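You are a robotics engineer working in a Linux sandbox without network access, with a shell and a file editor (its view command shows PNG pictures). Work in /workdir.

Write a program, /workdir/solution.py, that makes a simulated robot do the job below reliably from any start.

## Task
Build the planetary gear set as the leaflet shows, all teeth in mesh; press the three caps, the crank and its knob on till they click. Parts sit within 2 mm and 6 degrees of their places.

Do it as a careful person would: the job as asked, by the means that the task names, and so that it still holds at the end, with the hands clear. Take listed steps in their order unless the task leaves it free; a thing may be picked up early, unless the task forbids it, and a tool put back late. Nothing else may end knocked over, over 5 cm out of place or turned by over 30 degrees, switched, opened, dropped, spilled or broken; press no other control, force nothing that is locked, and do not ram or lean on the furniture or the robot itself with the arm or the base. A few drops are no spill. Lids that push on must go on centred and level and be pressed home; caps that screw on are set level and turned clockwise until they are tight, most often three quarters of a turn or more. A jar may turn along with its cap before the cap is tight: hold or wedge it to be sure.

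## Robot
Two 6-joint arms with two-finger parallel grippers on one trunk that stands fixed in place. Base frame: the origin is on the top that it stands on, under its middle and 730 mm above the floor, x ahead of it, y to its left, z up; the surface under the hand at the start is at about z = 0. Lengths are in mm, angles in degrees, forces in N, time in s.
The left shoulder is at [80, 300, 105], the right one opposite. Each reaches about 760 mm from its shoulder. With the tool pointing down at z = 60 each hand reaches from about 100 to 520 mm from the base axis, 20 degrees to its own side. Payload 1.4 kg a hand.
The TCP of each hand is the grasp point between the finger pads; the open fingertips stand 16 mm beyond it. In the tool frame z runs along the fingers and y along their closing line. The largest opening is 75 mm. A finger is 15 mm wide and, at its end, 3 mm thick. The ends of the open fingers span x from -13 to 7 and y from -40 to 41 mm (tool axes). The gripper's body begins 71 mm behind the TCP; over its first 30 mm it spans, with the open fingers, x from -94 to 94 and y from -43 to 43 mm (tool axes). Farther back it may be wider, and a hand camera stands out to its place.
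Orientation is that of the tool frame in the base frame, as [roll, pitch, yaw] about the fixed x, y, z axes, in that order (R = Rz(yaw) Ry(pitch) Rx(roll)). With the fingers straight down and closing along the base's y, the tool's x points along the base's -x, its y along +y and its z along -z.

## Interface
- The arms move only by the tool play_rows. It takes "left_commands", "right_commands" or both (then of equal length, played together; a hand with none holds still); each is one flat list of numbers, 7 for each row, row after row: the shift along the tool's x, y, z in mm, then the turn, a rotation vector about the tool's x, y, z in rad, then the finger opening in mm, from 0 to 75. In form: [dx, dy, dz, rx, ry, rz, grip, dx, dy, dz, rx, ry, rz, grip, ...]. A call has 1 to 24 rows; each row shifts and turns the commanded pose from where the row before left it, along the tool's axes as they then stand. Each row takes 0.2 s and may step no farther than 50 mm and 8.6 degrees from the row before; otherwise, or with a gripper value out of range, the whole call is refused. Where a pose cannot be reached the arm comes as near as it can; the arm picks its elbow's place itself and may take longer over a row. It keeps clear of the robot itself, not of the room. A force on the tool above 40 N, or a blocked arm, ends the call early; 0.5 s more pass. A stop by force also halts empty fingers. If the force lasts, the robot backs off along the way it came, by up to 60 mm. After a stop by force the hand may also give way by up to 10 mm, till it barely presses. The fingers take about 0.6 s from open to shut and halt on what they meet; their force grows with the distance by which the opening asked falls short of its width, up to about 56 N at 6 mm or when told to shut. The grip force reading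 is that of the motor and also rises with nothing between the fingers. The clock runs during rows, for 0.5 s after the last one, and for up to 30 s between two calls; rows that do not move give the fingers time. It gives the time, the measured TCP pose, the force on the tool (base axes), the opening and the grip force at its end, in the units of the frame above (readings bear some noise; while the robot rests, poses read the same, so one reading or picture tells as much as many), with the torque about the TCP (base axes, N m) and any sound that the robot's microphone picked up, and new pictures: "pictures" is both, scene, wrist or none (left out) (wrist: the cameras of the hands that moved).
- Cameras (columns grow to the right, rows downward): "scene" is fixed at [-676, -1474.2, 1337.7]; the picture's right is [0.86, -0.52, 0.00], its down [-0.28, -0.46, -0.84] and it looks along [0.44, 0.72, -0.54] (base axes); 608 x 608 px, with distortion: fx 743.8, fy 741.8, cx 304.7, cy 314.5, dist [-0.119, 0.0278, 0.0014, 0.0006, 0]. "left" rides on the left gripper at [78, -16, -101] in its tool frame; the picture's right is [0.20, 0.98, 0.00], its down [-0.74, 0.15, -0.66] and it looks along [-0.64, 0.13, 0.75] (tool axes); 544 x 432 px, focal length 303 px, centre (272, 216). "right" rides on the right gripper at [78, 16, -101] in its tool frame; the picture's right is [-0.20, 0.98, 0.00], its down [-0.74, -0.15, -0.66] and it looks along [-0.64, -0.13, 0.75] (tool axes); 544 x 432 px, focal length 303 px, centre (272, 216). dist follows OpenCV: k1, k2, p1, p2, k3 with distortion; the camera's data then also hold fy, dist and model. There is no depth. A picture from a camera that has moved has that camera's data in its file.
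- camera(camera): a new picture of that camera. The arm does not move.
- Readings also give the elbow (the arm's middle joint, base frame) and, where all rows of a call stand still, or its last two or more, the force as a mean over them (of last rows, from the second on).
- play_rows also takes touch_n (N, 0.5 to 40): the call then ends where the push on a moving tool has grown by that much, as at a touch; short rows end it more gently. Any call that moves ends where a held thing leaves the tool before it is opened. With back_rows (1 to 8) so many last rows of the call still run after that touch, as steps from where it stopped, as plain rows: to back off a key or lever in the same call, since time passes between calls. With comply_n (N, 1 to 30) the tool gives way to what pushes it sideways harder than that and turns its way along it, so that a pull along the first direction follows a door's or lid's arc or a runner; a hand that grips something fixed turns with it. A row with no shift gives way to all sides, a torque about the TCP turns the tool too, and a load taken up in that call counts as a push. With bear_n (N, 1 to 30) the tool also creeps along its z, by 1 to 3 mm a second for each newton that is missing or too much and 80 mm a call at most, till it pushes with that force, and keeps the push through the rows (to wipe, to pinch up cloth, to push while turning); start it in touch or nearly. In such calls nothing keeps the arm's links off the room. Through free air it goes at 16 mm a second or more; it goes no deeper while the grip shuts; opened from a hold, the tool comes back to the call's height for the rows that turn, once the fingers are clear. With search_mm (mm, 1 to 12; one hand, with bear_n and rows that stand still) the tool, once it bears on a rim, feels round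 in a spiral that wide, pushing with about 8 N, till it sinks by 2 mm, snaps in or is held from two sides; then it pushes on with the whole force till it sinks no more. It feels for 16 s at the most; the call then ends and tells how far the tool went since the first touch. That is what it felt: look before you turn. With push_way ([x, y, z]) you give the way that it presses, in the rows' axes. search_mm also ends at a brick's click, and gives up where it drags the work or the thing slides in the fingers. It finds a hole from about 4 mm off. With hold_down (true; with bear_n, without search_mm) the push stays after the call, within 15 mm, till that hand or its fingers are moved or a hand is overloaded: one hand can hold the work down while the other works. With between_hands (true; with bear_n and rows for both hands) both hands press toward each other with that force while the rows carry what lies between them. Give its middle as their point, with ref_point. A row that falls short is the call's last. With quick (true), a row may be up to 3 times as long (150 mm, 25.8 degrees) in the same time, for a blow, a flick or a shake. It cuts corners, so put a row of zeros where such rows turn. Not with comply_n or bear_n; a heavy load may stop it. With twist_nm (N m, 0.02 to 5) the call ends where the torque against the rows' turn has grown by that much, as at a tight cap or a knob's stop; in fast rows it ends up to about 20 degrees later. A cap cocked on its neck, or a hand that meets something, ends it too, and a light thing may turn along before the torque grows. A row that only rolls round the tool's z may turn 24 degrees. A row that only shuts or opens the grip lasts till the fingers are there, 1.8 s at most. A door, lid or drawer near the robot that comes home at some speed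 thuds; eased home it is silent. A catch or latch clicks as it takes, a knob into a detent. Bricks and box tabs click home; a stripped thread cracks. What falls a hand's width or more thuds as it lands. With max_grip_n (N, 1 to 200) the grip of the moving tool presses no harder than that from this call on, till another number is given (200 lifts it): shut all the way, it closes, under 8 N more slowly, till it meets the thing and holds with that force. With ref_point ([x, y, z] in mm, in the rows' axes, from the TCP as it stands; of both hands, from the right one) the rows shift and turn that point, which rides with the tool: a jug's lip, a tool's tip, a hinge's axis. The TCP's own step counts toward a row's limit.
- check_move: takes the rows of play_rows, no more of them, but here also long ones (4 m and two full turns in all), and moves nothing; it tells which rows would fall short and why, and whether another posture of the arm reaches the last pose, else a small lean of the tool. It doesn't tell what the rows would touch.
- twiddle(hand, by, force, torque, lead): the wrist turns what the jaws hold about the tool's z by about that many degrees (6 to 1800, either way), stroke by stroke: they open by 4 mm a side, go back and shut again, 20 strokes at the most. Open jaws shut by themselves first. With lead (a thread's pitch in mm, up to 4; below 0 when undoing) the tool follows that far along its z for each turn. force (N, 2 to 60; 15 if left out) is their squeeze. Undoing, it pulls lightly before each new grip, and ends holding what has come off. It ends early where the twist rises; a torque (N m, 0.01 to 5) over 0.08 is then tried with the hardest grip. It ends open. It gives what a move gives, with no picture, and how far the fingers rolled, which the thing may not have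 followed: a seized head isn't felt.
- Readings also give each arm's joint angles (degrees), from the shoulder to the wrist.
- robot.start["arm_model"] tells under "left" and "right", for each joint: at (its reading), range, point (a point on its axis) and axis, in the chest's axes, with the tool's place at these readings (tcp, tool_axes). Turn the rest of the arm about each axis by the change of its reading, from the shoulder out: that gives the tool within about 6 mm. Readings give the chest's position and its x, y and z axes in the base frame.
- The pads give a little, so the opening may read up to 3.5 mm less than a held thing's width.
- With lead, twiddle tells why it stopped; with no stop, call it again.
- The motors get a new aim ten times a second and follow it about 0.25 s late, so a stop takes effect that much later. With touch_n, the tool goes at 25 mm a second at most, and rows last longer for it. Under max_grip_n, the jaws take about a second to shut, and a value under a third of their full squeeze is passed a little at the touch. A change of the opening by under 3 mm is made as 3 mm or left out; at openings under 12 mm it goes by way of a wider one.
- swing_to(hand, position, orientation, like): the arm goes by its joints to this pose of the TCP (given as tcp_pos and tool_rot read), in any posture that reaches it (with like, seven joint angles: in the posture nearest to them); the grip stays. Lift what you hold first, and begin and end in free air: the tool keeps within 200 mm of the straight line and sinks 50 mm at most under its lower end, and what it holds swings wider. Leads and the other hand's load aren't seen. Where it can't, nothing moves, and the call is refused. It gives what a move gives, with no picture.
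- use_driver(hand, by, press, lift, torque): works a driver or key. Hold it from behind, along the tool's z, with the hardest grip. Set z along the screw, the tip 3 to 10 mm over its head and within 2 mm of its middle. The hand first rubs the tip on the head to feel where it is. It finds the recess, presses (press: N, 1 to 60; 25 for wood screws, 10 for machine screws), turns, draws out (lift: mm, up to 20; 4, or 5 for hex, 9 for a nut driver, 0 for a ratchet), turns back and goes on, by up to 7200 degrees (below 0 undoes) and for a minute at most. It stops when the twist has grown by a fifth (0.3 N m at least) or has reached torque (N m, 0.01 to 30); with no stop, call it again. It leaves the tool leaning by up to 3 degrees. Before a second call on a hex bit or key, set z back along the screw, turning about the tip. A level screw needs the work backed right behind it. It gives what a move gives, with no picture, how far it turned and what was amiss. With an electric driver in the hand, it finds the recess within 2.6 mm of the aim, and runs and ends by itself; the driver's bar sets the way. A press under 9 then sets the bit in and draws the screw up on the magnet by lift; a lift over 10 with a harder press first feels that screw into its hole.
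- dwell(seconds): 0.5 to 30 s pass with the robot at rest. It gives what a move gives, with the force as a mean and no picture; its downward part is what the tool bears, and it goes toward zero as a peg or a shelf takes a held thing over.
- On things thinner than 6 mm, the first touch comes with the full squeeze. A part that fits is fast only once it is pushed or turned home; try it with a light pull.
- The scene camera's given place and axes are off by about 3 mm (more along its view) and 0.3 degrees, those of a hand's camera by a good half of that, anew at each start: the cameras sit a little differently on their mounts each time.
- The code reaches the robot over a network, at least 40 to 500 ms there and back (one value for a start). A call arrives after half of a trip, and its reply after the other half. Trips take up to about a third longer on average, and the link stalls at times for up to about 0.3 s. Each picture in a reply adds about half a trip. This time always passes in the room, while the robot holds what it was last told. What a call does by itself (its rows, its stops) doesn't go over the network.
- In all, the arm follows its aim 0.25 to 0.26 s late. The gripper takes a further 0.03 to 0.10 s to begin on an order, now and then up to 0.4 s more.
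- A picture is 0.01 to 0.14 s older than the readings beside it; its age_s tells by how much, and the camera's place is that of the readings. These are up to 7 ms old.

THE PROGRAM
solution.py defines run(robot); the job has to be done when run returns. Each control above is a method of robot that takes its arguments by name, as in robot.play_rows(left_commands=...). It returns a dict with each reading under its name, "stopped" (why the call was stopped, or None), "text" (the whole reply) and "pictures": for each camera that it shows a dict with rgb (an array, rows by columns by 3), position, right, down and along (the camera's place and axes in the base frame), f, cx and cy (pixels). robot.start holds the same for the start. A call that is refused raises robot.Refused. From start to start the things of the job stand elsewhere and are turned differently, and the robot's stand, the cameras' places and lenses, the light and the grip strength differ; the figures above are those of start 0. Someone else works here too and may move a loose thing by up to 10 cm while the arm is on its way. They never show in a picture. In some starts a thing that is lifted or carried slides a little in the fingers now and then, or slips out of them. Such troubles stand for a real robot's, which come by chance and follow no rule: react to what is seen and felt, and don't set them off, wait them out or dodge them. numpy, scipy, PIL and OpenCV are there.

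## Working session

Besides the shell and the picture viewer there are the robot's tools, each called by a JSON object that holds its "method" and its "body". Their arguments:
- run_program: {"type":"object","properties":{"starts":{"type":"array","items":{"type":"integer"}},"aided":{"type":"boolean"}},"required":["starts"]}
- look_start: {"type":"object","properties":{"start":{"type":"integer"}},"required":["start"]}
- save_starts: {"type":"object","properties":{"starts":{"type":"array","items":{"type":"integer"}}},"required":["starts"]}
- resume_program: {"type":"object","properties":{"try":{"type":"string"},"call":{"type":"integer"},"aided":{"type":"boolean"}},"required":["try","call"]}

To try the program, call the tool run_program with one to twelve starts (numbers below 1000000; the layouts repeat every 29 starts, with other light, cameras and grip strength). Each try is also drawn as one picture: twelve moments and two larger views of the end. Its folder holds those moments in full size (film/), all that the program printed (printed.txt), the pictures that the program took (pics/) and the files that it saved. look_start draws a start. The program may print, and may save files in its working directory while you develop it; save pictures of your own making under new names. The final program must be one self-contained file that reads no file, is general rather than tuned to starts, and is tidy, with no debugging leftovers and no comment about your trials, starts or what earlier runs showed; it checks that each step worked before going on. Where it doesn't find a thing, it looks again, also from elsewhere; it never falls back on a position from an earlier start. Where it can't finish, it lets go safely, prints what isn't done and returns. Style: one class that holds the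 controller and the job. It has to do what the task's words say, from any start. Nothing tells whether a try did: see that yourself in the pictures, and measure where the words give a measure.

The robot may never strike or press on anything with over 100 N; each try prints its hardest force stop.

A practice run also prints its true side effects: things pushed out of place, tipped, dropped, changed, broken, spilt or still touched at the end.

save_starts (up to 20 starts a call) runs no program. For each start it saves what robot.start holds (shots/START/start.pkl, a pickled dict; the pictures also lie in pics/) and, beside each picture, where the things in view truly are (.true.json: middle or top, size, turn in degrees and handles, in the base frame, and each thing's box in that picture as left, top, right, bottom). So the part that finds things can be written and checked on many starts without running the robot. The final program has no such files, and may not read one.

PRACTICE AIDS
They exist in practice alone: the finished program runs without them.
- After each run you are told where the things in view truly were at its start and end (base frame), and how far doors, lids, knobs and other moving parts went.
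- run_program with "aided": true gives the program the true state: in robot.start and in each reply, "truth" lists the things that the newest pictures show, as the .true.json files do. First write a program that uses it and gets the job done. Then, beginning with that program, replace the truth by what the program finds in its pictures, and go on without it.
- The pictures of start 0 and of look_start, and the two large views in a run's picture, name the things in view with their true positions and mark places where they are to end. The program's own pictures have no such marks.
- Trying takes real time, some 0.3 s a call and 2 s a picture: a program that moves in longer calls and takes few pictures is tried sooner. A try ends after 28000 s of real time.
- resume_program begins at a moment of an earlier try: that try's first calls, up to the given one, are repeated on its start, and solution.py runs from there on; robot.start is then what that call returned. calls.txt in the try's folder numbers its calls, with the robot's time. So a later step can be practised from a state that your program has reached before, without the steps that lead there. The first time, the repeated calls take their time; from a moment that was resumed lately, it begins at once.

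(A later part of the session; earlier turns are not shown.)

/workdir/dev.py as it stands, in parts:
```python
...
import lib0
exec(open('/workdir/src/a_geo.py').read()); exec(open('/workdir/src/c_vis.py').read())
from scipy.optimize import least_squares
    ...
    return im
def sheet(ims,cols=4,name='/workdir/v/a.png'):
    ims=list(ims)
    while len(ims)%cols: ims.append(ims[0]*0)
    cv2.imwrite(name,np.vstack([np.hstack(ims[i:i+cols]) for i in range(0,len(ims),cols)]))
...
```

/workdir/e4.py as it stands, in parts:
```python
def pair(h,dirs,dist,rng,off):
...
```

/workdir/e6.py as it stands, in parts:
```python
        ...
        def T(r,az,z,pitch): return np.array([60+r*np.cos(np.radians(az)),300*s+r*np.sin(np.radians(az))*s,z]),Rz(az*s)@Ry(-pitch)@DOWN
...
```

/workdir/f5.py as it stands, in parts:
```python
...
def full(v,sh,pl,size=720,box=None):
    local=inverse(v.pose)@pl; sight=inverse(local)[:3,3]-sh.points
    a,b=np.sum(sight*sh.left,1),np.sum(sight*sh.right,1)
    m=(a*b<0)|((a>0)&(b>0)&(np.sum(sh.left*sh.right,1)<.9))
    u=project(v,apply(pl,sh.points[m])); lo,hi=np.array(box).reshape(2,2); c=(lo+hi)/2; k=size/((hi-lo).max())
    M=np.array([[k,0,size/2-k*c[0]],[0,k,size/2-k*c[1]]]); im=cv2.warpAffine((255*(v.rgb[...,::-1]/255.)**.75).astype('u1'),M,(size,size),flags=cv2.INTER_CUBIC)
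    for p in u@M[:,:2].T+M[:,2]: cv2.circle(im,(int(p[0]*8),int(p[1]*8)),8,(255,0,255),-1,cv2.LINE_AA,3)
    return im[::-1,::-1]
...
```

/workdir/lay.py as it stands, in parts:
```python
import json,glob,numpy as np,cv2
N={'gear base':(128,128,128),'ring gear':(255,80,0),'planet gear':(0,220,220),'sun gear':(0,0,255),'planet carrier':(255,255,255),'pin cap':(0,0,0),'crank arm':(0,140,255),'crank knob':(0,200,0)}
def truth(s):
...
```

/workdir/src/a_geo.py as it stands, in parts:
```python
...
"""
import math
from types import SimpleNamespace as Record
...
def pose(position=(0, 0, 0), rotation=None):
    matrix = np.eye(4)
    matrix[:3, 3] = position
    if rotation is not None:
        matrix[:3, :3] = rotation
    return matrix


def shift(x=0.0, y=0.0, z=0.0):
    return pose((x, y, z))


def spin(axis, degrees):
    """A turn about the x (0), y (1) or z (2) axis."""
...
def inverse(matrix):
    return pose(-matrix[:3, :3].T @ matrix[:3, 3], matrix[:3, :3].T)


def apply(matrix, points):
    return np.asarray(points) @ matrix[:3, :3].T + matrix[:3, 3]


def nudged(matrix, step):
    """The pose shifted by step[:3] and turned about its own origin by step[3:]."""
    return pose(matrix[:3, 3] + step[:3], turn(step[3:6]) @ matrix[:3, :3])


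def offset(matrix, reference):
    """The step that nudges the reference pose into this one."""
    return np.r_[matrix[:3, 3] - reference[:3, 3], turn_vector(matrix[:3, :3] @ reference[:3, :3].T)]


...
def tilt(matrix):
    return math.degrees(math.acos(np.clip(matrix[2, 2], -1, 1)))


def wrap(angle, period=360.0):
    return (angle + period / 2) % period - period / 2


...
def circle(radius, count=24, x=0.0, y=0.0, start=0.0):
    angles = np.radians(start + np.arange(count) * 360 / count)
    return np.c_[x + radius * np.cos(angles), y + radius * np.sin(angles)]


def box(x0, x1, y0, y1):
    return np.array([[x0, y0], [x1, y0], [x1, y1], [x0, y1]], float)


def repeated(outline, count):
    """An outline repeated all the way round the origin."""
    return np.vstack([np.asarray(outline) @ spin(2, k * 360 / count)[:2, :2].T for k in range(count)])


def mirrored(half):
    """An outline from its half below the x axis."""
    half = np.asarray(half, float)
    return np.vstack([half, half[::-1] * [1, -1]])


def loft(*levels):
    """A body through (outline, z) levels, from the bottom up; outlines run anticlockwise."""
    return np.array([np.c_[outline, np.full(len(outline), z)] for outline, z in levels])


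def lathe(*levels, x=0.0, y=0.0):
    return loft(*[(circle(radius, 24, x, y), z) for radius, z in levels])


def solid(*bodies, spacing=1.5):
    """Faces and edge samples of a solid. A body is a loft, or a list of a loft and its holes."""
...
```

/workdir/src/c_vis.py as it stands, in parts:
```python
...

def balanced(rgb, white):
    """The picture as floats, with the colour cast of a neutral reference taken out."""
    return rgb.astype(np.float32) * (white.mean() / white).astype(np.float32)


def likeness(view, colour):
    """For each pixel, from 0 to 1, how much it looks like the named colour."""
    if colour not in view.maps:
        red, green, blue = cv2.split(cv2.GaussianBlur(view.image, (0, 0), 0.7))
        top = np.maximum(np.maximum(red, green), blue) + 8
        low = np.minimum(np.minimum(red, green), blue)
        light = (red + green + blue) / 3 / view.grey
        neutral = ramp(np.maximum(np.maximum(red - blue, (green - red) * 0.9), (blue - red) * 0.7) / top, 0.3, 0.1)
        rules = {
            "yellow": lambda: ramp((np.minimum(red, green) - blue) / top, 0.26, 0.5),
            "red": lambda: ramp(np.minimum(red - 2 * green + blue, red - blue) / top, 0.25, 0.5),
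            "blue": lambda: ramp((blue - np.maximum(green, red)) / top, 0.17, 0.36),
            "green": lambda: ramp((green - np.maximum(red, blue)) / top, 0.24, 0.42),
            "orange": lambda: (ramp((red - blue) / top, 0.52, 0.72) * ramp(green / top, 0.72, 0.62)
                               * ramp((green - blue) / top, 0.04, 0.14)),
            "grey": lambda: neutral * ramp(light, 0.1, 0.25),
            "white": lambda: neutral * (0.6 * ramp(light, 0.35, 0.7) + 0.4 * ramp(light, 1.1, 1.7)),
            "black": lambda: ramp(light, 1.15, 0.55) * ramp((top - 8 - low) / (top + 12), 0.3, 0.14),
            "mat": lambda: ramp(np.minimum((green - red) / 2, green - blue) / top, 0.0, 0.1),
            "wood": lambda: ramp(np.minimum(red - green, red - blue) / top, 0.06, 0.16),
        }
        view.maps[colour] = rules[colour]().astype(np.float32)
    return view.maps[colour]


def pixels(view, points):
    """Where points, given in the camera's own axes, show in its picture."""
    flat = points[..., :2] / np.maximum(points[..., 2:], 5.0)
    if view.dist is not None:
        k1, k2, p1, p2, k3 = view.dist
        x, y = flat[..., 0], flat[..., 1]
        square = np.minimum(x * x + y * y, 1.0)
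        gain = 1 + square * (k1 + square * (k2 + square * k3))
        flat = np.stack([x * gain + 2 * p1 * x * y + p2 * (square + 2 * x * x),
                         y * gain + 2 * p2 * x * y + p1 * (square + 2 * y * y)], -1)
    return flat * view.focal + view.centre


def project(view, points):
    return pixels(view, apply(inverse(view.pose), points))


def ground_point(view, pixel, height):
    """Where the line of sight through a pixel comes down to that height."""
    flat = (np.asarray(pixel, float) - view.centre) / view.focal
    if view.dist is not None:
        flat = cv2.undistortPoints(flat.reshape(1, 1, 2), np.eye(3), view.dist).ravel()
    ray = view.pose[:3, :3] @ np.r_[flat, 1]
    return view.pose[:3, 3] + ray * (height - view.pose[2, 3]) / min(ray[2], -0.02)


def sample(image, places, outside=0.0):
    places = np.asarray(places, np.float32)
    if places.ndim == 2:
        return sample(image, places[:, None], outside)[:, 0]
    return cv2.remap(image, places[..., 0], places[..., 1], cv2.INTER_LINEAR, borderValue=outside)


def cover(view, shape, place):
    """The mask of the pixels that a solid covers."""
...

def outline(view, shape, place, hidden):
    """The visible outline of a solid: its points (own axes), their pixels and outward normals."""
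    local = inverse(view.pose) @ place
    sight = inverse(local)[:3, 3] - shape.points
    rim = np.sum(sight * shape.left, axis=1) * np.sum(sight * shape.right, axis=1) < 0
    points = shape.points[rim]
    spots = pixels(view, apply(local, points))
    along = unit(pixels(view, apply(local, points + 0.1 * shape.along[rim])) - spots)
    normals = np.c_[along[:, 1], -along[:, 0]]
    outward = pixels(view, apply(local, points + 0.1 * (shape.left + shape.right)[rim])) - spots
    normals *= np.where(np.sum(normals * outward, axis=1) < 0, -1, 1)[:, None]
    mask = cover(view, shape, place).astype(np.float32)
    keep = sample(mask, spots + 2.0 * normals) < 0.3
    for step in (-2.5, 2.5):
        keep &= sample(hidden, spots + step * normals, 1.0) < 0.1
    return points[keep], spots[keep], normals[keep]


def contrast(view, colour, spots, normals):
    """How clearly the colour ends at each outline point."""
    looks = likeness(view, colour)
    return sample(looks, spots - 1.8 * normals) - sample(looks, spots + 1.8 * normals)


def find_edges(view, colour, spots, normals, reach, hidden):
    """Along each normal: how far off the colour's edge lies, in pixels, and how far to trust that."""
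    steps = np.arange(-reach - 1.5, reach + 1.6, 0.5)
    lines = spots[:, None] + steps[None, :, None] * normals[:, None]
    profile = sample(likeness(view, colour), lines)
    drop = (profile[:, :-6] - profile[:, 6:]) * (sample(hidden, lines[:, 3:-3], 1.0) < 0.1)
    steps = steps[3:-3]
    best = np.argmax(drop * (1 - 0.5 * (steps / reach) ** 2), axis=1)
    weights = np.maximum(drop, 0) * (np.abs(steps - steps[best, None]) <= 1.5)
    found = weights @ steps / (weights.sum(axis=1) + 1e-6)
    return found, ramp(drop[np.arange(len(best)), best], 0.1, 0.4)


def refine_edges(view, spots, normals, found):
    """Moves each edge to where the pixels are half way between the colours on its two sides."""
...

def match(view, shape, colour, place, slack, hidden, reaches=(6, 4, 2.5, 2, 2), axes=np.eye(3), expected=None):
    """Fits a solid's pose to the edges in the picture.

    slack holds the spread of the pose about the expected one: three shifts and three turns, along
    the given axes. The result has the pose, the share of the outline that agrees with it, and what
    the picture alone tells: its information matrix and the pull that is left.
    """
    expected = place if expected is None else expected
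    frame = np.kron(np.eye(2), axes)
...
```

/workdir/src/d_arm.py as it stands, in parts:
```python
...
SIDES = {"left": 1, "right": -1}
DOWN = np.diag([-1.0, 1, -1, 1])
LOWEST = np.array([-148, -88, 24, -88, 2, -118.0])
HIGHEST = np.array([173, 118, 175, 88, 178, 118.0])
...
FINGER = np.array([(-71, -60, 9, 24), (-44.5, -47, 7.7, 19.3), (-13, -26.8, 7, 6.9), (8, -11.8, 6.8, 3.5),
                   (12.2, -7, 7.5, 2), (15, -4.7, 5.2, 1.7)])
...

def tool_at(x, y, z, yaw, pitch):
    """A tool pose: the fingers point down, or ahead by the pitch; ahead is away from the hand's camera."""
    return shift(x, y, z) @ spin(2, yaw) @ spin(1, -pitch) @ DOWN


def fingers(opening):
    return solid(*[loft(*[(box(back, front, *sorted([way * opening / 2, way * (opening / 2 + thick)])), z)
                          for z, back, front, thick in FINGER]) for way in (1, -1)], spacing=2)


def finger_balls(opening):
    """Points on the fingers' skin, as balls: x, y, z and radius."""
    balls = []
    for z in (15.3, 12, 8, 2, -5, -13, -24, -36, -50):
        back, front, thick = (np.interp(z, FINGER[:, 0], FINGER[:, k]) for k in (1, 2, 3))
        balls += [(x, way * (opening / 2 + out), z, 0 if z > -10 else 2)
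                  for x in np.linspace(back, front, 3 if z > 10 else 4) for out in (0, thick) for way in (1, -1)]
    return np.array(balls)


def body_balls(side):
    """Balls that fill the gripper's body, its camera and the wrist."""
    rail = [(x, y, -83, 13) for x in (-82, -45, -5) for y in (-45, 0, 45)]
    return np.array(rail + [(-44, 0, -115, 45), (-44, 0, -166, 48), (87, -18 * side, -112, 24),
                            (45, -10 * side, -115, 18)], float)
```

View /workdir/v/b.png

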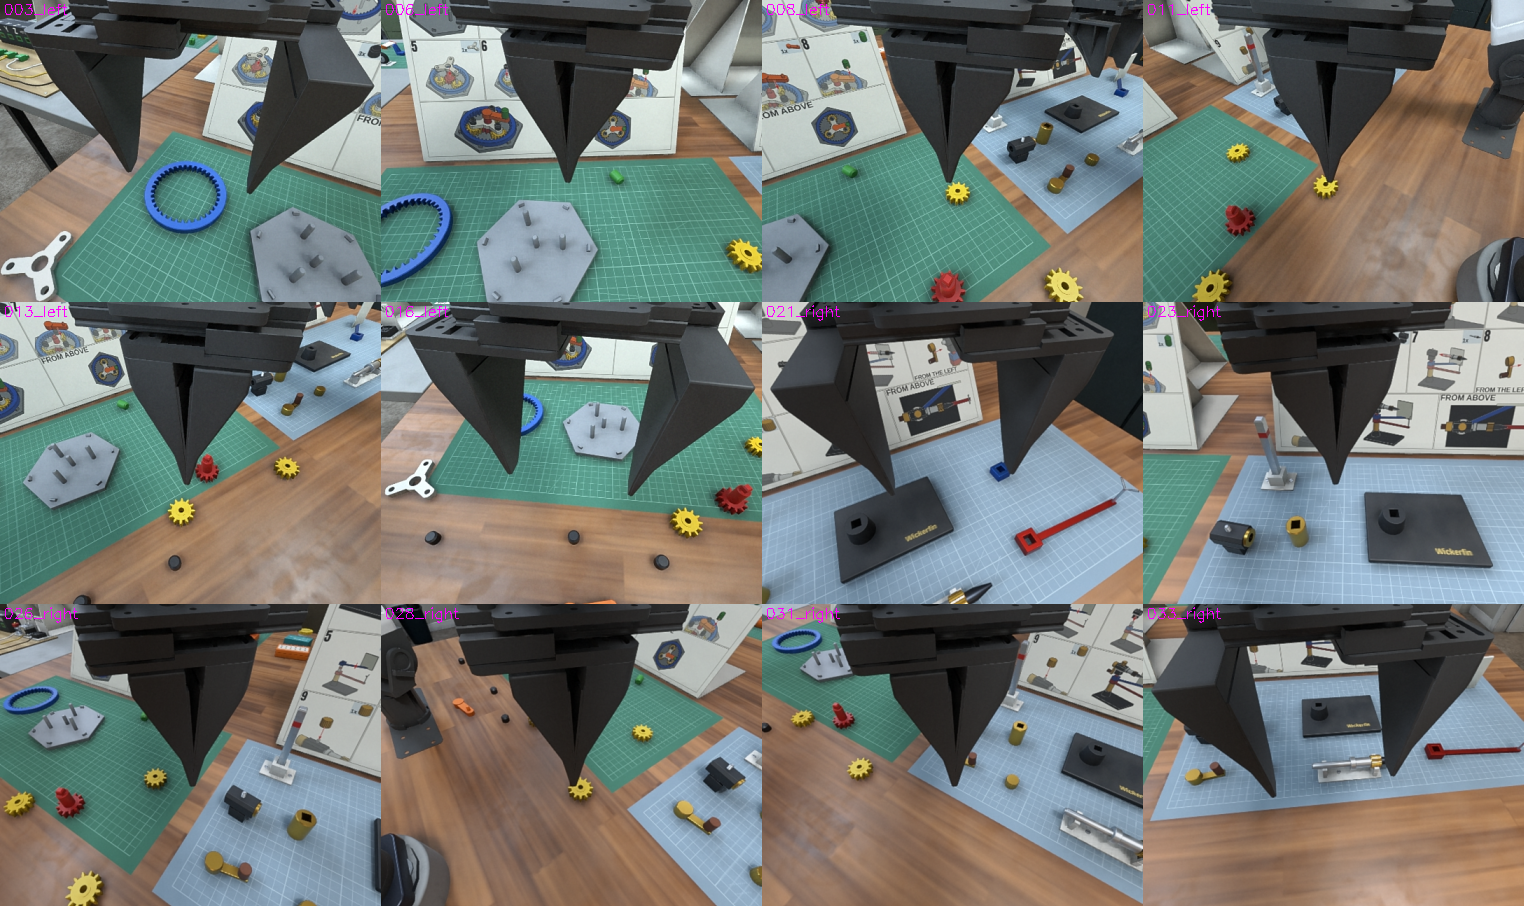

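```bash
cd /workdir && python - <<'EOF'
import pickle
L=pickle.load(open('runs/010_start42/log.pkl','rb'))
p=L[2]['rep']['pictures']['left']; print({k:v for k,v in p.items() if k!='rgb'}, L[2]['rep']['taken'], L[2]['rep']['truth'][:1])
EOF
sed -i 's/^import math$/import math\nfrom itertools import accumulate/' src/a_geo.py
cat > src/b_parts.py <<'EOF'
# ---------------------------------------------------------------- the parts
# A part's origin is the middle of its foot, on its main axis; gears have a tooth along x.

PINS = circle(30, 3)
PLATE, GEAR_HEIGHT, CRANK_REACH = 8.0, 10.5, 38.0
DOWN = np.diag([-1.0, 1, -1, 1])


def tool_at(x, y, z, yaw, pitch):
    """A tool pose: the fingers point down, or ahead by the pitch; ahead is away from the hand's camera."""
    return shift(x, y, z) @ spin(2, yaw) @ spin(1, -pitch) @ DOWN


def toothed(flank, count):
    """A gear's wall; its teeth have this flank and are thinned toward both faces."""
    levels = ((0.65, 0), (1, 1), (1, GEAR_HEIGHT - 1), (0.65, GEAR_HEIGHT))
    return loft(*[(repeated(mirrored(np.array(flank) * [1, width]), count), z) for width, z in levels])


def prism(outline, height):
    return loft((outline, 0), (outline, height))


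def square(half):
    return box(-half, half, -half, half)


def discs(places, radius, top):
    """Upright posts that fill a part: x, y, the radius of the hollow's middle, half the width, the top."""
    return [(x, y, 0, radius, top) for x, y in places]


def grips(copies, centres, yaws, pitches, depths):
    """The tool poses that hold a part, as an array of symmetric copies by variants."""
    variants = [tool_at(*centre, yaw, pitch) @ shift((15 - depth) / 3, 0, -depth)
                for centre in centres for yaw in yaws for pitch in pitches for depth in depths]
    return np.array([spin(2, 360 * k / copies) @ np.array(variants) for k in range(copies)])


def lying(radius, length):
    return shift(-length / 2, 0, radius) @ spin(1, 90)


def kind_of_part(name, colour, bodies, period, posts, twins=(), detail=(), rests=(np.eye(4),), **handling):
    """What is known of a kind of part.

    period is the turn after which its outline repeats (0: round). twins are poses that have the same
    outline and differ only in the detail. rests are the ways it can lie on the table. Of the handling,
    width is what the fingers hold; entry and release are the heights over its seat at which it starts
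    to fit and at which it is let go; a part that clicks is pressed home.
    """
    shape = solid(*bodies)
    return Record(name=name, colour=colour, shape=shape, period=period, posts=np.array(posts, float),
                  twins=[np.eye(4), *twins], detail=solid(*detail, spacing=0.7) if detail else None, rests=rests,
                  middle=(shape.points.min(axis=0) + shape.points.max(axis=0)) / 2 * ([0, 0, 1] if period < 360 else 1),
                  **handling)


def make_kinds():
    leans = range(-30, 51, 5)
    teeth = toothed([(12.5, -2.15), (15, -1.7), (17, -0.75)], 12)
    pins = [lathe((3.5, PLATE), (3.5, 33.5), (2.1, 36), x=x, y=y) for x, y in PINS]
    lugs = [loft(*[(box(inner, 61, -4, 4) @ spin(2, angle)[:2, :2].T, z) for inner, z in ((56.6, PLATE), (58.6, 13))])
            for angle in range(0, 360, 60)]
    key = loft((square(4), 33.5), (square(4), 39), (square(2.8), 41))
    spoke = mirrored([(11.3, -8), (33, -8), (36.5, -6.3), (38, -2.8)])
    spider = repeated(np.vstack([spoke, circle(13.9, 24)[3:6]]), 3)
    bores = [lathe((8.1, 0), (8.1, 7.6))] + [lathe((3.8, 0), (3.8, 7.6), x=x, y=y) for x, y in PINS]
    lever = mirrored([(0, -7), (42, -7), (45, -5.6), (46.2, -2.8)])
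    return (
        kind_of_part("base", "grey", [prism(circle(70, 6), PLATE), *pins, *lugs], 60,
                     discs([(0, 0)], 68, PLATE) + discs(PINS, 3.5, 36) + discs([(0, 0)], 3.5, 30)
                     + discs(circle(58.8, 6), 4.5, 13), twins=[spin(2, 60)], detail=pins),
        kind_of_part("ring gear", "blue",
                     [[prism(circle(56, 72), GEAR_HEIGHT), toothed([(47.6, -2.1), (43.4, -0.95)], 36)]], 10,
                     [(0, 0, 49.7, 6.3, GEAR_HEIGHT)], width=12.8, entry=5, release=0.3, clicks=False,
                     grips=spin(2, 5) @ grips(36, [(49.6, 0, 7)], (90, -90), leans, (11,))),
        kind_of_part("planet gear", "yellow",
                     [[teeth, lathe((3.75, 0), (3.75, GEAR_HEIGHT))],
                      [lathe((7, 10), (7, 12)), lathe((3.75, 10), (3.75, 12))]], 30,
                     discs([(0, 0)], 17, GEAR_HEIGHT) + discs([(0, 0)], 7, 12), width=33.2, entry=28, release=7.5,
                     clicks=False, grips=grips(12, [(0, 0, 7.5)], (15,), leans, (12,))),
        kind_of_part("sun gear", "red", [teeth, lathe((7.3, 10), (7.3, 32.8), (6.6, 33.5)), key], 30,
                     discs([(0, 0)], 17, GEAR_HEIGHT) + discs([(0, 0)], 7.3, 33.5) + discs([(0, 0)], 5.6, 41),
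                     twins=[spin(2, 30), spin(2, 60)], detail=[key], width=14.6, entry=22, release=0.5, clicks=False,
                     grips=grips(12, [(0, 0, 25)], (0, 15), leans, (7,))),
        kind_of_part("planet carrier", "white", [[prism(spider, 7.6), *bores]], 120,
                     discs([(0, 0)], 13.9, 7.6) + discs(np.vstack([PINS, PINS * 0.65]), 8, 7.6), width=16, entry=21.5,
                     release=1, clicks=False, grips=grips(3, [(24, 0, 5.2), (29, 0, 5.2)], (0, 180), leans, (12,))),
        kind_of_part("pin cap", "black", [lathe((6.5, 0), (7, 0.5), (7, 10.2), (5.3, 11.9))], 0,
                     discs([(0, 0)], 7, 12), width=14, entry=8.4, release=0, clicks=True,
                     grips=grips(24, [(0, 0, 7.5)], (0,), leans, (10.5,))),
        kind_of_part("crank", "orange",
                     [lathe((10, 0), (10, 10.8), (9.4, 11.4)), prism(lever, 9),
                      lathe((2.9, 9), (2.9, 16.3), (1.9, 18), x=CRANK_REACH)], 360,
                     discs([(0, 0)], 10, 11.4) + discs([(x, 0) for x in (12, 21, 30, 39)], 7, 9)
                     + discs([(CRANK_REACH, 0)], 3, 18), width=20, entry=7.5, release=0, clicks=True,
                     grips=grips(1, [(0, 0, 7)], (-10, 0, 10, 170, 180, 190), leans, (11,))),
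        kind_of_part("crank knob", "green", [lathe((6.1, 0), (7.5, 1.4), (7.5, 18.6), (6.1, 20))], 0,
                     discs([(0, 0)], 7.5, 20), twins=[shift(z=20) @ spin(1, 180)],
                     detail=[lathe((6.9, 0), (7.5, 0.6), (7.5, 17.7), (5.2, 20))], rests=(lying(7.5, 20), np.eye(4)),
                     width=15, entry=9, release=0, clicks=True,
                     grips=grips(24, [(0, 0, 12)], (0,), range(-70, 71, 5), (11,))))


BASE, RING, PLANET, SUN, CARRIER, CAP, CRANK, KNOB = KINDS = make_kinds()
STEPS = [RING, PLANET, PLANET, PLANET, SUN, CARRIER, CAP, CAP, CAP, CRANK, KNOB]


def posts_of(kind, place):
    """The posts that fill a part at this pose; one that is not upright gets a row along its axis."""
    if tilt(place) < 10:
        posts = kind.posts.copy()
        posts[:, :2] = apply(place, posts[:, :3] * [1, 1, 0])[:, :2]
        return posts + [0, 0, 0, 0, place[2, 3]]
    radius = np.hypot(*(kind.shape.points - kind.middle)[:, :2].T).max()
    axis = apply(place, kind.middle + np.outer([-0.5, 0, 0.5], [0, 0, kind.middle[2]]))
    return np.array(discs(axis[:, :2], radius, apply(place, kind.shape.points)[:, 2].max()))


def nearest_copy(kind, place, reference, twins=False):
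    """Of the poses that look the same as this one, the one that is turned least from the reference."""
    period = kind.period * (1 if twins or not kind.period else len(kind.twins))
    options = []
    for twin in kind.twins if twins and not kind.period else [np.eye(4)]:
        between = inverse(place @ twin) @ reference
        angle = math.degrees(math.atan2(between[1, 0] - between[0, 1], between[0, 0] + between[1, 1]))
        options.append(place @ twin @ spin(2, angle - wrap(angle, period) if period else angle))
    return max(options, key=lambda option: np.trace(option[:3, :3].T @ reference[:3, :3]))


EOF
python - <<'EOF'
import re
s=open('/workdir/src/d_arm.py').read()
s=s.replace('DOWN = np.diag([-1.0, 1, -1, 1])\n','')
a=s.index('def tool_at'); b=s.index('def fingers'); s=s[:a]+s[b:]
a=s.index('def finger_balls'); b=s.index('def body_balls')
s=s[:a]+'''def finger_balls(narrow, wide):
    """Balls (x, y, z, radius) on the skin of the room that the fingers take between two openings."""
    balls = []
    for z in (15.3, 12, 8, 2, -5, -13, -24, -36, -50):
        back, front, thick = (np.interp(z, FINGER[:, 0], FINGER[:, k]) for k in (1, 2, 3))
        balls += [(x, way * y, z, 0 if z > -10 else 2) for x in np.linspace(back, front, 3 if z > 10 else 4)
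                  for y in (narrow / 2, wide / 2 + thick) for way in (1, -1)]
    return np.array(balls)


'''+s[b:]+'''

def distances(points, posts):
    """How far each point is from the nearest post; below zero inside one."""
    x, y, z = np.moveaxis(points[..., None].astype(np.float32), -2, 0)
    posts = posts.astype(np.float32)
    beside = np.abs(np.hypot(x - posts[:, 0], y - posts[:, 1]) - posts[:, 2]) - posts[:, 3]
    above = z - posts[:, 4]
    return np.where(np.minimum(beside, above) > 0, np.hypot(beside, above), np.maximum(beside, above)).min(axis=-1)


'''
open('/workdir/src/d_arm.py','w').write(s)
s=open('/workdir/src/a_geo.py').read().rstrip()+'\n\n\n'; open('/workdir/src/a_geo.py','w').write(s)
EOF
cp src/c_vis.py c_vis_old.py; sed -i "s#src/c_vis.py#c_vis_old.py#" dev.py
python - <<'EOF'
s=open('/workdir/src/c_vis.py').read()
a=s.index('def balanced'); b=s.index('def likeness')
s=s[:a]+'''def camera_pose(picture):
    left, _, right = np.linalg.svd(np.array([picture["right"], picture["down"], picture["along"]]).T)
    return pose(picture["position"], left @ right)


def develop(picture):
    """A view from a hand's picture. The gripper's grey rail gives the white balance."""
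    rgb, focal = picture["rgb"], np.array([picture["f"], picture.get("fy", picture["f"])])
    centre = np.array([picture["cx"], picture["cy"]]) - 0.5
    if "dist" in picture:
        rgb = cv2.undistort(rgb, np.vstack([np.c_[np.diag(focal), centre], [0, 0, 1]]), np.array(picture["dist"]))
    white = np.median(rgb[398:428, 180:360].reshape(-1, 3), axis=0) + 1
    return Record(image=(rgb * (white.mean() / white)).astype(np.float32), grey=float(np.median(rgb[:200])) + 1,
                  maps={}, focal=focal, centre=centre)


'''+s[b:]
a=s.index('    flat = points[..., :2] / np.maximum'); b=s.index('def project')
s=s[:a]+'    return points[..., :2] / np.maximum(points[..., 2:], 5.0) * view.focal + view.centre\n\n\n'+s[b:]
a=s.index('    flat = (np.asarray(pixel'); b=s.index('    return view.pose[:3, 3] + ray')
s=s[:a]+'    ray = view.pose[:3, :3] @ np.r_[(pixel - view.centre) / view.focal, 1]\n'+s[b:]
a=s.index('def contrast'); b=s.index('def find_edges'); s=s[:a]+s[b:]
s=s.replace('def outline(view','''def grown(mask, size):
    return cv2.dilate(mask, np.ones((size, size), np.uint8)).astype(np.float32)


def outline(view''')
a=s.index('def match')
s=s[:a]+'''def member(kind, hidden, seat=np.eye(4), play=(0.01, 0.01), home=None):
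    """One solid of a group. It may stand off its home by the first play and be turned by the second."""
    return Record(kind=kind, hidden=hidden, seat=seat, play=np.array(play)[[0, 0, 1]],
                  home=seat[:2, 3] if home is None else home, twist=0.0, share=0.0, count=0)


def edge_equations(view, one, place, reach):
    """How far off the picture's edges lie from a member's outline, and how its pose and play move them."""
    own = place @ one.seat
    points, spots, normals = outline(view, one.kind.shape, own, one.hidden)
    if len(points) < 6:
        return None
    found, trust = find_edges(view, one.kind.colour, spots, normals, reach, one.hidden)
    if reach <= 2:
        found = refine_edges(view, spots, normals, found)
    world, camera = apply(own, points), inverse(view.pose)
    local, pull = apply(camera, world), view.focal * normals
    gradient = np.c_[pull, -np.sum(pull * local[:, :2], axis=1) / local[:, 2]] / local[:, 2:] @ camera[:3, :3]
    whole = np.c_[gradient, np.radians(np.cross(world - place[:3, 3], gradient))]
    play = np.c_[gradient @ place[:3, :2], np.radians(np.cross(world - own[:3, 3], gradient)) @ own[:3, 2]]
    return whole, np.c_[play, np.ones(len(points))], found, trust


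def match(view, members, place, slack, reaches=(6, 4, 2.5, 2, 2), axes=np.eye(3), expected=None):
    """Fits the pose of a group of solids to the edges in the picture.

    slack is the spread of the pose about the expected one: three shifts and three turns, along the
    given axes. Each member has four more unknowns: its play, and a blur that widens its outline.
    The result holds the pose, the share of the outline that agrees with it, and what the picture
    alone tells of the pose: its information matrix and the pull that is left.
    """
    expected = place if expected is None else expected
    frame, size = np.kron(np.eye(2), axes), 6 + 4 * len(members)
    prior = np.diag(np.concatenate([np.zeros(6)] + [np.r_[one.play, 0.12] ** -2.0 for one in members]))
    bound = np.pad(frame @ np.diag(1 / np.square(slack)) @ frame.T, (0, size - 6))
    for reach in reaches:
        rows = []
        for index, one in enumerate(members):
            equations = edge_equations(view, one, place, reach)
            if equations is not None:
                whole, own, found, trust = equations
                rows.append(np.c_[whole, np.pad(own, ((0, 0), (4 * index, size - 10 - 4 * index))), found, trust,
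                                  trust * min(1.0, 40 / len(found)), np.full(len(found), index)])
        if not rows:
            return None
        slopes, (found, trust, worth, owner) = np.vstack(rows)[:, :size], np.vstack(rows)[:, size:].T
        strayed = np.concatenate([offset(place, expected)] + [np.r_[one.seat[:2, 3] - one.home, one.twist, 0]
                                                              for one in members])
        noise, step = max(0.3, reach / 7), np.zeros(size)
        for softness in (4, 3, 2, 1.5, 1.5):
            weights = worth / noise ** 2 / (1 + ((found - slopes @ step) / (softness * noise)) ** 2) ** 2
            normal, right = slopes.T * weights @ slopes + prior, slopes.T * weights @ found - prior @ strayed
            step = np.linalg.solve(normal + bound, right - bound @ strayed)
        place = nudged(place, step)
        for one, (x, y, twist, _) in zip(members, step[6:].reshape(-1, 4)):
            one.seat, one.twist = shift(x, y) @ one.seat @ spin(2, twist), one.twist + twist
    agrees = (np.abs(found - slopes @ step) < 1.0) & (trust > 0.3)
    for index, one in enumerate(members):
        one.count = int(agrees[owner == index].sum())
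        one.share = one.count / max(1, np.sum(owner == index))
    left, carry = right - normal @ step, np.linalg.solve(normal[6:, 6:], normal[6:, :6]).T
    return Record(pose=place, share=agrees.mean(), count=int(agrees.sum()), pull=left[:6] - carry @ left[6:],
                  information=normal[:6, :6] - carry @ normal[6:, :6])


def overlap(view, kind, place, hidden):
    """How well a part's mask and its colour coincide, and how much of the part shows."""
    mask = cover(view, kind.shape, place)
    coloured, free = likeness(view, kind.colour) > 0.4, hidden < 0.5
    inside, around = (mask > 0) & free, (grown(mask, 9) > 0) & free
    points = project(view, apply(place, kind.shape.points[::5]))
    return ((inside & coloured).sum() / max(1, (inside | around & coloured).sum()),
            np.mean(sample(hidden, points, 1.0) < 0.5))


def guesses(view, kind, blob):
    """The poses on the table that explain a blob best."""
    area = blob.sum()
    centre = np.array(cv2.mean(np.argwhere(blob)[:, None, ::-1].astype(np.float32))[:2])
    scored = []
    for rest in kind.rests:
        middle = apply(rest, kind.middle)
        period = kind.period if tilt(rest) < 1 else 360
        for yaw in np.arange(0, period, min(15, period / 4)) if period else [0]:
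            spot = ground_point(view, centre, middle[2])
            for _ in range(2):
                place = shift(*spot[:2]) @ spin(2, yaw) @ shift(*-middle[:2]) @ rest
                mask = cover(view, kind.shape, place) * (view.hidden < 0.5)
                moments = cv2.moments(mask)
                if not 0.45 < area / max(1, moments["m00"]) < 1.6:
                    break
                shown = np.array([moments["m10"], moments["m01"]]) / moments["m00"]
                spot = spot + ground_point(view, centre, middle[2]) - ground_point(view, shown, middle[2])
            else:
                common = np.count_nonzero(mask & blob)
                scored.append((common / (area + moments["m00"] - common), place))
    scored.sort(key=lambda pair: -pair[0])
    return [place for score, place in scored[:3] if score > max(0.4, scored[0][0] - 0.1)]


def best_match(view, kind, starts, slack, hidden, reaches=(10, 6, 4, 2.5, 2, 2)):
    """The best fit of a single part from several starting poses, or None if none is convincing."""
    fits = []
    for start in starts:
        fit = match(view, [member(kind, hidden)], start, slack, reaches)
        if fit and fit.count >= 10 and fit.share > 0.55:
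            fit.overlap, fit.shown = overlap(view, kind, fit.pose, hidden)
            fit.score = fit.share * fit.overlap
            if fit.overlap > 0.6 and fit.shown > 0.45:
                fits.append(fit)
    return max(fits, key=lambda fit: fit.score, default=None)


def detect(view, kind, slack):
    """Fits of all parts of a kind that lie on the table in this view."""
    mask = ((likeness(view, kind.colour) > 0.4) & (view.hidden < 0.5)).astype(np.uint8)
    count, labels, stats, centres = cv2.connectedComponentsWithStats(
        cv2.morphologyEx(mask, cv2.MORPH_OPEN, np.ones((3, 3), np.uint8)))
    size, fits = np.ptp(kind.shape.points, axis=0).max(), []
    for label in range(1, count):
        distance = np.linalg.norm(ground_point(view, centres[label], 5) - view.pose[:3, 3])
        span = stats[label, 2:4].max() * distance / view.focal[0]
        if stats[label, 4] >= 25 and distance < 620 and 0.5 < span / size < 2.6:
            fits.append(best_match(view, kind, guesses(view, kind, labels == label), slack, view.hidden))
    return [fit for fit in fits if fit]


def twin_evidence(view, kind, place, hidden):
    """For each twin of a pose, how strongly the picture shows edges where its detail would have them."""
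    scale = view.focal[0] / np.linalg.norm(place[:3, 3] - view.pose[:3, 3])
    evidence = []
    for twin in kind.twins:
        _, spots, normals = outline(view, kind.detail, place @ twin, hidden)
        if len(spots) < 15:
            return np.zeros(len(kind.twins))
        inner, outer = sample(view.image, spots - normals), sample(view.image, spots + normals)
        evidence.append(np.mean(np.sqrt(np.abs(inner - outer).sum(axis=1) / ((inner + outer).sum(axis=1) + 30))))
    return (evidence - np.mean(evidence)) * scale ** 2


'''
open('/workdir/src/c_vis.py','w').write(s)
EOF
cat > off.py <<'EOF'
import pickle,glob,sys,time
for f in ('a_geo','b_parts','c_vis','d_arm'): exec(open(f'/workdir/src/{f}.py').read())
np.set_printoptions(precision=2,suppress=True,linewidth=170)
def sheet(ims,cols=4,name='/workdir/v/a.png'):
    ims=list(ims)
    while len(ims)%cols: ims.append(ims[0]*0)
    cv2.imwrite(name,np.vstack([np.hstack(ims[i:i+cols]) for i in range(0,len(ims),cols)]))
def overlay(v,items,size=420,box=None,gam=.75,text=''):
    S=[outline(v,sh,pl,hid) for sh,pl,hid in items]; u=np.vstack([s[1] for s in S])
    lo,hi=(u.min(0),u.max(0)) if box is None else np.array(box).reshape(2,2); c=(lo+hi)/2; k=size/((hi-lo).max()+16)
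    M=np.array([[k,0,size/2-k*c[0]],[0,k,size/2-k*c[1]]]); im=cv2.warpAffine((255*(v.image.clip(0,255)[...,::-1]/255.)**gam).astype('u1'),M,(size,size),flags=cv2.INTER_CUBIC)
    for p in u@M[:,:2].T+M[:,2]: cv2.circle(im,(int(p[0]*8),int(p[1]*8)),7,(255,0,255),-1,cv2.LINE_AA,3)
    im=im[::-1,::-1].copy(); cv2.putText(im,text,(3,14),0,.45,(0,255,255),1); return im
NAMES={'gear base':BASE,'ring gear':RING,'planet gear':PLANET,'sun gear':SUN,'planet carrier':CARRIER,'pin cap':CAP,'crank arm':CRANK,'crank knob':KNOB}
EOF
cat > t1.py <<'EOF'
from off import *
for run in sorted(glob.glob('runs/010_*')):
    L=pickle.load(open(run+'/log.pkl','rb')); T=[]
    for e in L:
        for x in e['rep'].get('truth',[]):
            if x['name'] in NAMES and not any(y['centre']==x['centre'] for y in T): T.append(x)
    hits={i:[] for i in range(len(T))}; false=[]; t0=time.time()
    for n,e in enumerate(L):
        if e['tag']!='sv': continue
        h=e['h']; r=e['rep']; v=develop(r['pictures'][h]); v.pose=camera_pose(r['pictures'][h])
        tool=pose(r[h+'_tcp_pos'],Rotation.from_euler('xyz',r[h+'_tool_rot'],degrees=True).as_matrix())
        v.hidden=grown(cover(v,fingers(r[h+'_opening']),tool),11); v.hidden[325:]=1
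        for k in KINDS:
            for f in detect(v,k,(20,20,12,3,3,15)):
                c=apply(f.pose,k.middle); d=[np.hypot(*(c[:2]-x['centre'][:2])) if NAMES[x['name']] is k else 999 for x in T]
                (hits[int(np.argmin(d))] if min(d)<45 else false).append(f'{f.score:.2f}' if min(d)<45 else f'{k.name}@{c.round()} {f.score:.2f} v{n}')
    print(run,round(time.time()-t0,1))
    for i,x in enumerate(T): print('   ',x['name'],x['centre'][:2],' '.join(hits[i]))
    print('   FALSE',false)
EOF
python t1.py
```

```text
{'position': array([272.4, 340.6, 255.4]), 'right': array([-0.4508,  0.8925, -0.0106]), 'down': array([0.627 , 0.3251, 0.708 ]), 'along': array([ 0.6353,  0.3125, -0.7063]), 'f': 302.6, 'cx': 272.0, 'cy': 216.0, 'age_s': 0.045}  [{'name': 'gear base', 'centre': [399.0, 256.0, 18.0], 'size': [121.0, 140.0, 36.0], 'yaw': 174.0, 'tilt': 0, 'foot_top_z': [0.0, 36.0]}]
runs/010_start29 9.2
    gear base [166.0, 110.0] 0.88 0.95
    ring gear [448.0, 400.0] 0.75 0.65
    planet gear [404.0, 248.0] 0.92 0.85 0.91 0.81 0.76
    planet gear [329.0, -91.0] 0.92 0.85 0.84 0.79 0.74 0.74
    planet gear [464.0, 277.0] 0.89 0.82 0.83 0.77
    sun gear [507.0, -82.0] 0.76 0.74 0.78 0.81
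    planet carrier [257.0, 332.0] 0.66 0.60
    pin cap [231.0, 245.0] 0.65 0.65 0.82 0.70
    pin cap [430.0, 191.0] 0.76 0.65 0.62
    pin cap [351.0, 293.0] 0.75 0.75 0.64
    crank arm [399.0, -36.0] 0.77 0.74
    crank knob [382.0, 175.0] 0.95 0.94 0.93 0.90 0.47
   FALSE ['pin cap@[676. 224.   9.] 0.36 v2', 'crank@[709. 186.  -4.] 0.37 v2', 'pin cap@[639. 292.   2.] 0.50 v3', 'pin cap@[778.  -6.  10.] 0.69 v3', 'crank@[735. 251.   8.] 0.49 v4', 'pin cap@[ 404. -500.    2.] 0.39 v15']
runs/010_start33 7.6
    gear base [398.0, 31.0] 0.79 0.95 0.95 0.97 0.88 0.80
    ring gear [426.0, 194.0] 0.81 0.79 0.74 0.64
    planet gear [187.0, 105.0] 0.76 0.78 0.89 0.78 0.88
    planet gear [110.0, -22.0] 0.86 0.69 0.77
    planet gear [548.0, -210.0] 0.87 0.82 0.82
    sun gear [281.0, -255.0] 0.84 0.76 0.86 0.76
    planet carrier [541.0, 325.0] 0.58 0.66
    pin cap [514.0, -69.0] 0.69
    pin cap [280.0, 37.0] 0.75 0.65 0.68
    pin cap [218.0, -22.0] 0.63 0.68 0.75
    crank arm [299.0, -135.0] 0.83 0.84
    crank knob [454.0, -63.0] 0.85 0.81 0.82 0.83
   FALSE ['crank@[718. 135.   2.] 0.42 v4', 'planet carrier@[637. -63.   9.] 0.43 v13', 'pin cap@[599. -59.  15.] 0.47 v13', 'planet gear@[ 402. -391.    8.] 0.39 v15']
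runs/010_start41 6.1
    gear base [433.0, 59.0] 0.93 0.82 0.96 0.93
    ring gear [455.0, 258.0] 0.85 0.79 0.83 0.76 0.54
    planet gear [364.0, -127.0] 0.92 0.85 0.92 0.87 0.85 0.72 0.86
    planet gear [299.0, -191.0] 0.86 0.82 0.92 0.88 0.82
    planet gear [284.0, -58.0] 0.92 0.86 0.76 0.79 0.75
    sun gear [591.0, -230.0] 0.92 0.87 0.82
    planet carrier [289.0, 201.0] 0.71 0.79 0.71 0.79 0.86
    pin cap [492.0, -91.0] 0.69
    pin cap [158.0, -33.0] 0.69 0.69 0.71
    pin cap [233.0, 121.0] 0.62 0.54
    crank arm [528.0, -223.0] 0.76 0.87 0.91 0.89 0.83
    crank knob [446.0, -218.0] 0.73 0.89 0.91 0.96 0.87 0.83
   FALSE ['pin cap@[693. 159.  -1.] 0.73 v4', 'pin cap@[677. 109.  -6.] 0.69 v4', 'crank@[729. 118.  -4.] 0.40 v4', 'pin cap@[666. 210.  -2.] 0.50 v11', 'pin cap@[758. -44.  14.] 0.63 v11', 'pin cap@[440.  59.  16.] 0.48 v12', 'pin cap@[568. -62.  26.] 0.42 v12', 'pin cap@[788. -93.   6.] 0.66 v12']
runs/010_start42 5.0
    gear base [399.0, 256.0] 0.98 0.99 0.88 0.88 0.80
    ring gear [422.0, 420.0] 0.83
    planet gear [377.0, 23.0] 0.90 0.85 0.88 0.86 0.76 0.77
    planet gear [225.0, -5.0] 0.86 0.91 0.84 0.80 0.89 0.80
    planet gear [248.0, 156.0] 0.92 0.84 0.87 0.89 0.84
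    sun gear [283.0, 94.0] 0.85 0.84 0.81 0.86 0.81 0.70
    planet carrier [269.0, 524.0] 
    pin cap [202.0, 191.0] 0.72 0.75 0.71 0.69
    pin cap [218.0, 288.0] 0.77 0.75
    pin cap [201.0, 454.0] 0.75
    crank arm [150.0, 267.0] 
    crank knob [497.0, 143.0] 0.82 0.85 0.81 0.73
   FALSE ['pin cap@[562. 141.  32.] 0.50 v3', 'pin cap@[646. 102.  -1.] 0.49 v3', 'pin cap@[788.  97.   5.] 0.54 v4', 'pin cap@[ 417. -100.   11.] 0.47 v5', 'pin cap@[671. 352.  -9.] 0.53 v6', 'pin cap@[ 609. -129.   41.] 0.50 v12']
runs/010_start47 5.8
    gear base [378.0, -29.0] 0.84 0.81 0.92 0.82 0.93 0.76
    ring gear [473.0, 120.0] 0.85 0.84 0.86
    planet gear [335.0, -152.0] 0.87 0.85 0.94 0.94 0.89
    planet gear [396.0, -249.0] 0.81 0.92 0.88 0.88 0.84
    planet gear [185.0, -75.0] 0.81 0.74 0.80 0.87 0.57
    sun gear [394.0, -170.0] 0.72 0.81 0.87 0.79
    planet carrier [355.0, 148.0] 0.79 0.78 0.90 0.82 0.72 0.76
    pin cap [514.0, -130.0] 0.62 0.63 0.42
    pin cap [233.0, 222.0] 0.66 0.64
    pin cap [246.0, 9.0] 0.72
    crank arm [595.0, -300.0] 0.89
    crank knob [345.0, -263.0] 0.73 0.89 0.84
   FALSE ['ring gear@[678.  48. -11.] 0.36 v3', 'pin cap@[ 591. -140.   17.] 0.52 v3', 'pin cap@[683.  76.  -1.] 0.68 v3', 'ring gear@[669.  79.  10.] 0.37 v4', 'pin cap@[683.  57.   0.] 0.68 v4', 'pin cap@[697. 107.   6.] 0.70 v4', 'crank@[770.  57. -10.] 0.50 v4', 'pin cap@[ 545. -405.   44.] 0.62 v10', 'pin cap@[ 713. -387.    5.] 0.57 v10', 'pin cap@[ 509. -410.   38.] 0.40 v11', 'pin cap@[ 564. -133.   20.] 0.44 v11', 'pin cap@[ 586. -117.   29.] 0.35 v11', 'pin cap@[782.  35.  -0.] 0.47 v11', 'pin cap@[ 771. -215.    8.] 0.61 v12', 'ring gear@[494.  77.  -1.] 0.84 v13', 'planet carrier@[290. 317.   1.] 0.55 v14', 'crank@[ 590. -352.    4.] 0.89 v14']
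runs/010_start56 8.4
    gear base [400.0, 147.0] 0.96 0.98 0.90 0.85 0.90 0.92
    ring gear [367.0, 353.0] 0.54 0.80 0.68 0.82
    planet gear [391.0, 26.0] 0.90 0.86 0.82 0.73 0.63
    planet gear [275.0, 25.0] 0.91 0.87 0.92 0.81 0.68 0.79
    planet gear [447.0, -74.0] 0.83 0.78 0.87 0.70 0.70
    sun gear [504.0, 83.0] 0.79 0.80 0.78 0.60
    planet carrier [249.0, 216.0] 0.69 0.53 0.89
    pin cap [144.0, 24.0] 0.59
    pin cap [510.0, 180.0] 0.73 0.63 0.61 0.59
    pin cap [339.0, -165.0] 0.72 0.61
    crank arm [197.0, 68.0] 
    crank knob [213.0, -46.0] 0.74 0.71 0.77
   FALSE ['planet carrier@[802. 432.   8.] 0.46 v2', 'pin cap@[674. 191.   1.] 0.72 v2', 'crank@[723. 192.   8.] 0.52 v2', 'pin cap@[677. 235.  -9.] 0.80 v4', 'crank@[717. 253.   1.] 0.46 v4', 'pin cap@[ 701. -156.    7.] 0.43 v10', 'base@[556. 277.  22.] 0.43 v12', 'pin cap@[ 621. -240.   16.] 0.62 v14', 'pin cap@[ 378. -464.   -6.] 0.52 v15']
```

```bash
cd /workdir && cat >> off.py <<'EOF'
def svviews(run):
    out=[]
    for e in pickle.load(open(run+'/log.pkl','rb')):
        if e['tag']!='sv': continue
        h=e['h']; r=e['rep']; v=develop(r['pictures'][h]); v.pose=camera_pose(r['pictures'][h])
        v.tool=pose(r[h+'_tcp_pos'],Rotation.from_euler('xyz',r[h+'_tool_rot'],degrees=True).as_matrix())
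        v.hidden=grown(cover(v,fingers(r[h+'_opening']),v.tool),11); v.hidden[325:]=1; out.append(v)
    return out
def crop(v,p,col,half=45,size=180):
    u=project(v,np.array(p,float))
    if not(0<u[0]<544 and 0<u[1]<320): return None
    k=size/2/half; M=np.array([[k,0,size/2-k*u[0]],[0,k,size/2-k*u[1]]])
    a=cv2.warpAffine(v.image.clip(0,255)[...,::-1].astype('u1'),M,(size,size)); b=cv2.warpAffine((likeness(v,col)*255).astype('u1'),M,(size,size))
    return np.vstack([a,np.dstack([b]*3)])
EOF
cat > t2.py <<'EOF'
from off import *
ims=[]
for run,p,col in (('56',(197,68,5),'orange'),('42',(150,267,5),'orange'),('33',(299,-135,5),'orange'),('56',(144,24,5),'black'),('47',(514,-130,5),'black'),('29',(257,332,5),'white'),('56',(249,216,5),'white')):
    ims+=[i for i in (crop(v,p,col) for v in svviews('runs/010_start'+run)) if i is not None][:4]
sheet(ims[:24],8)
EOF
python t2.py
```

```text
(no output)
```

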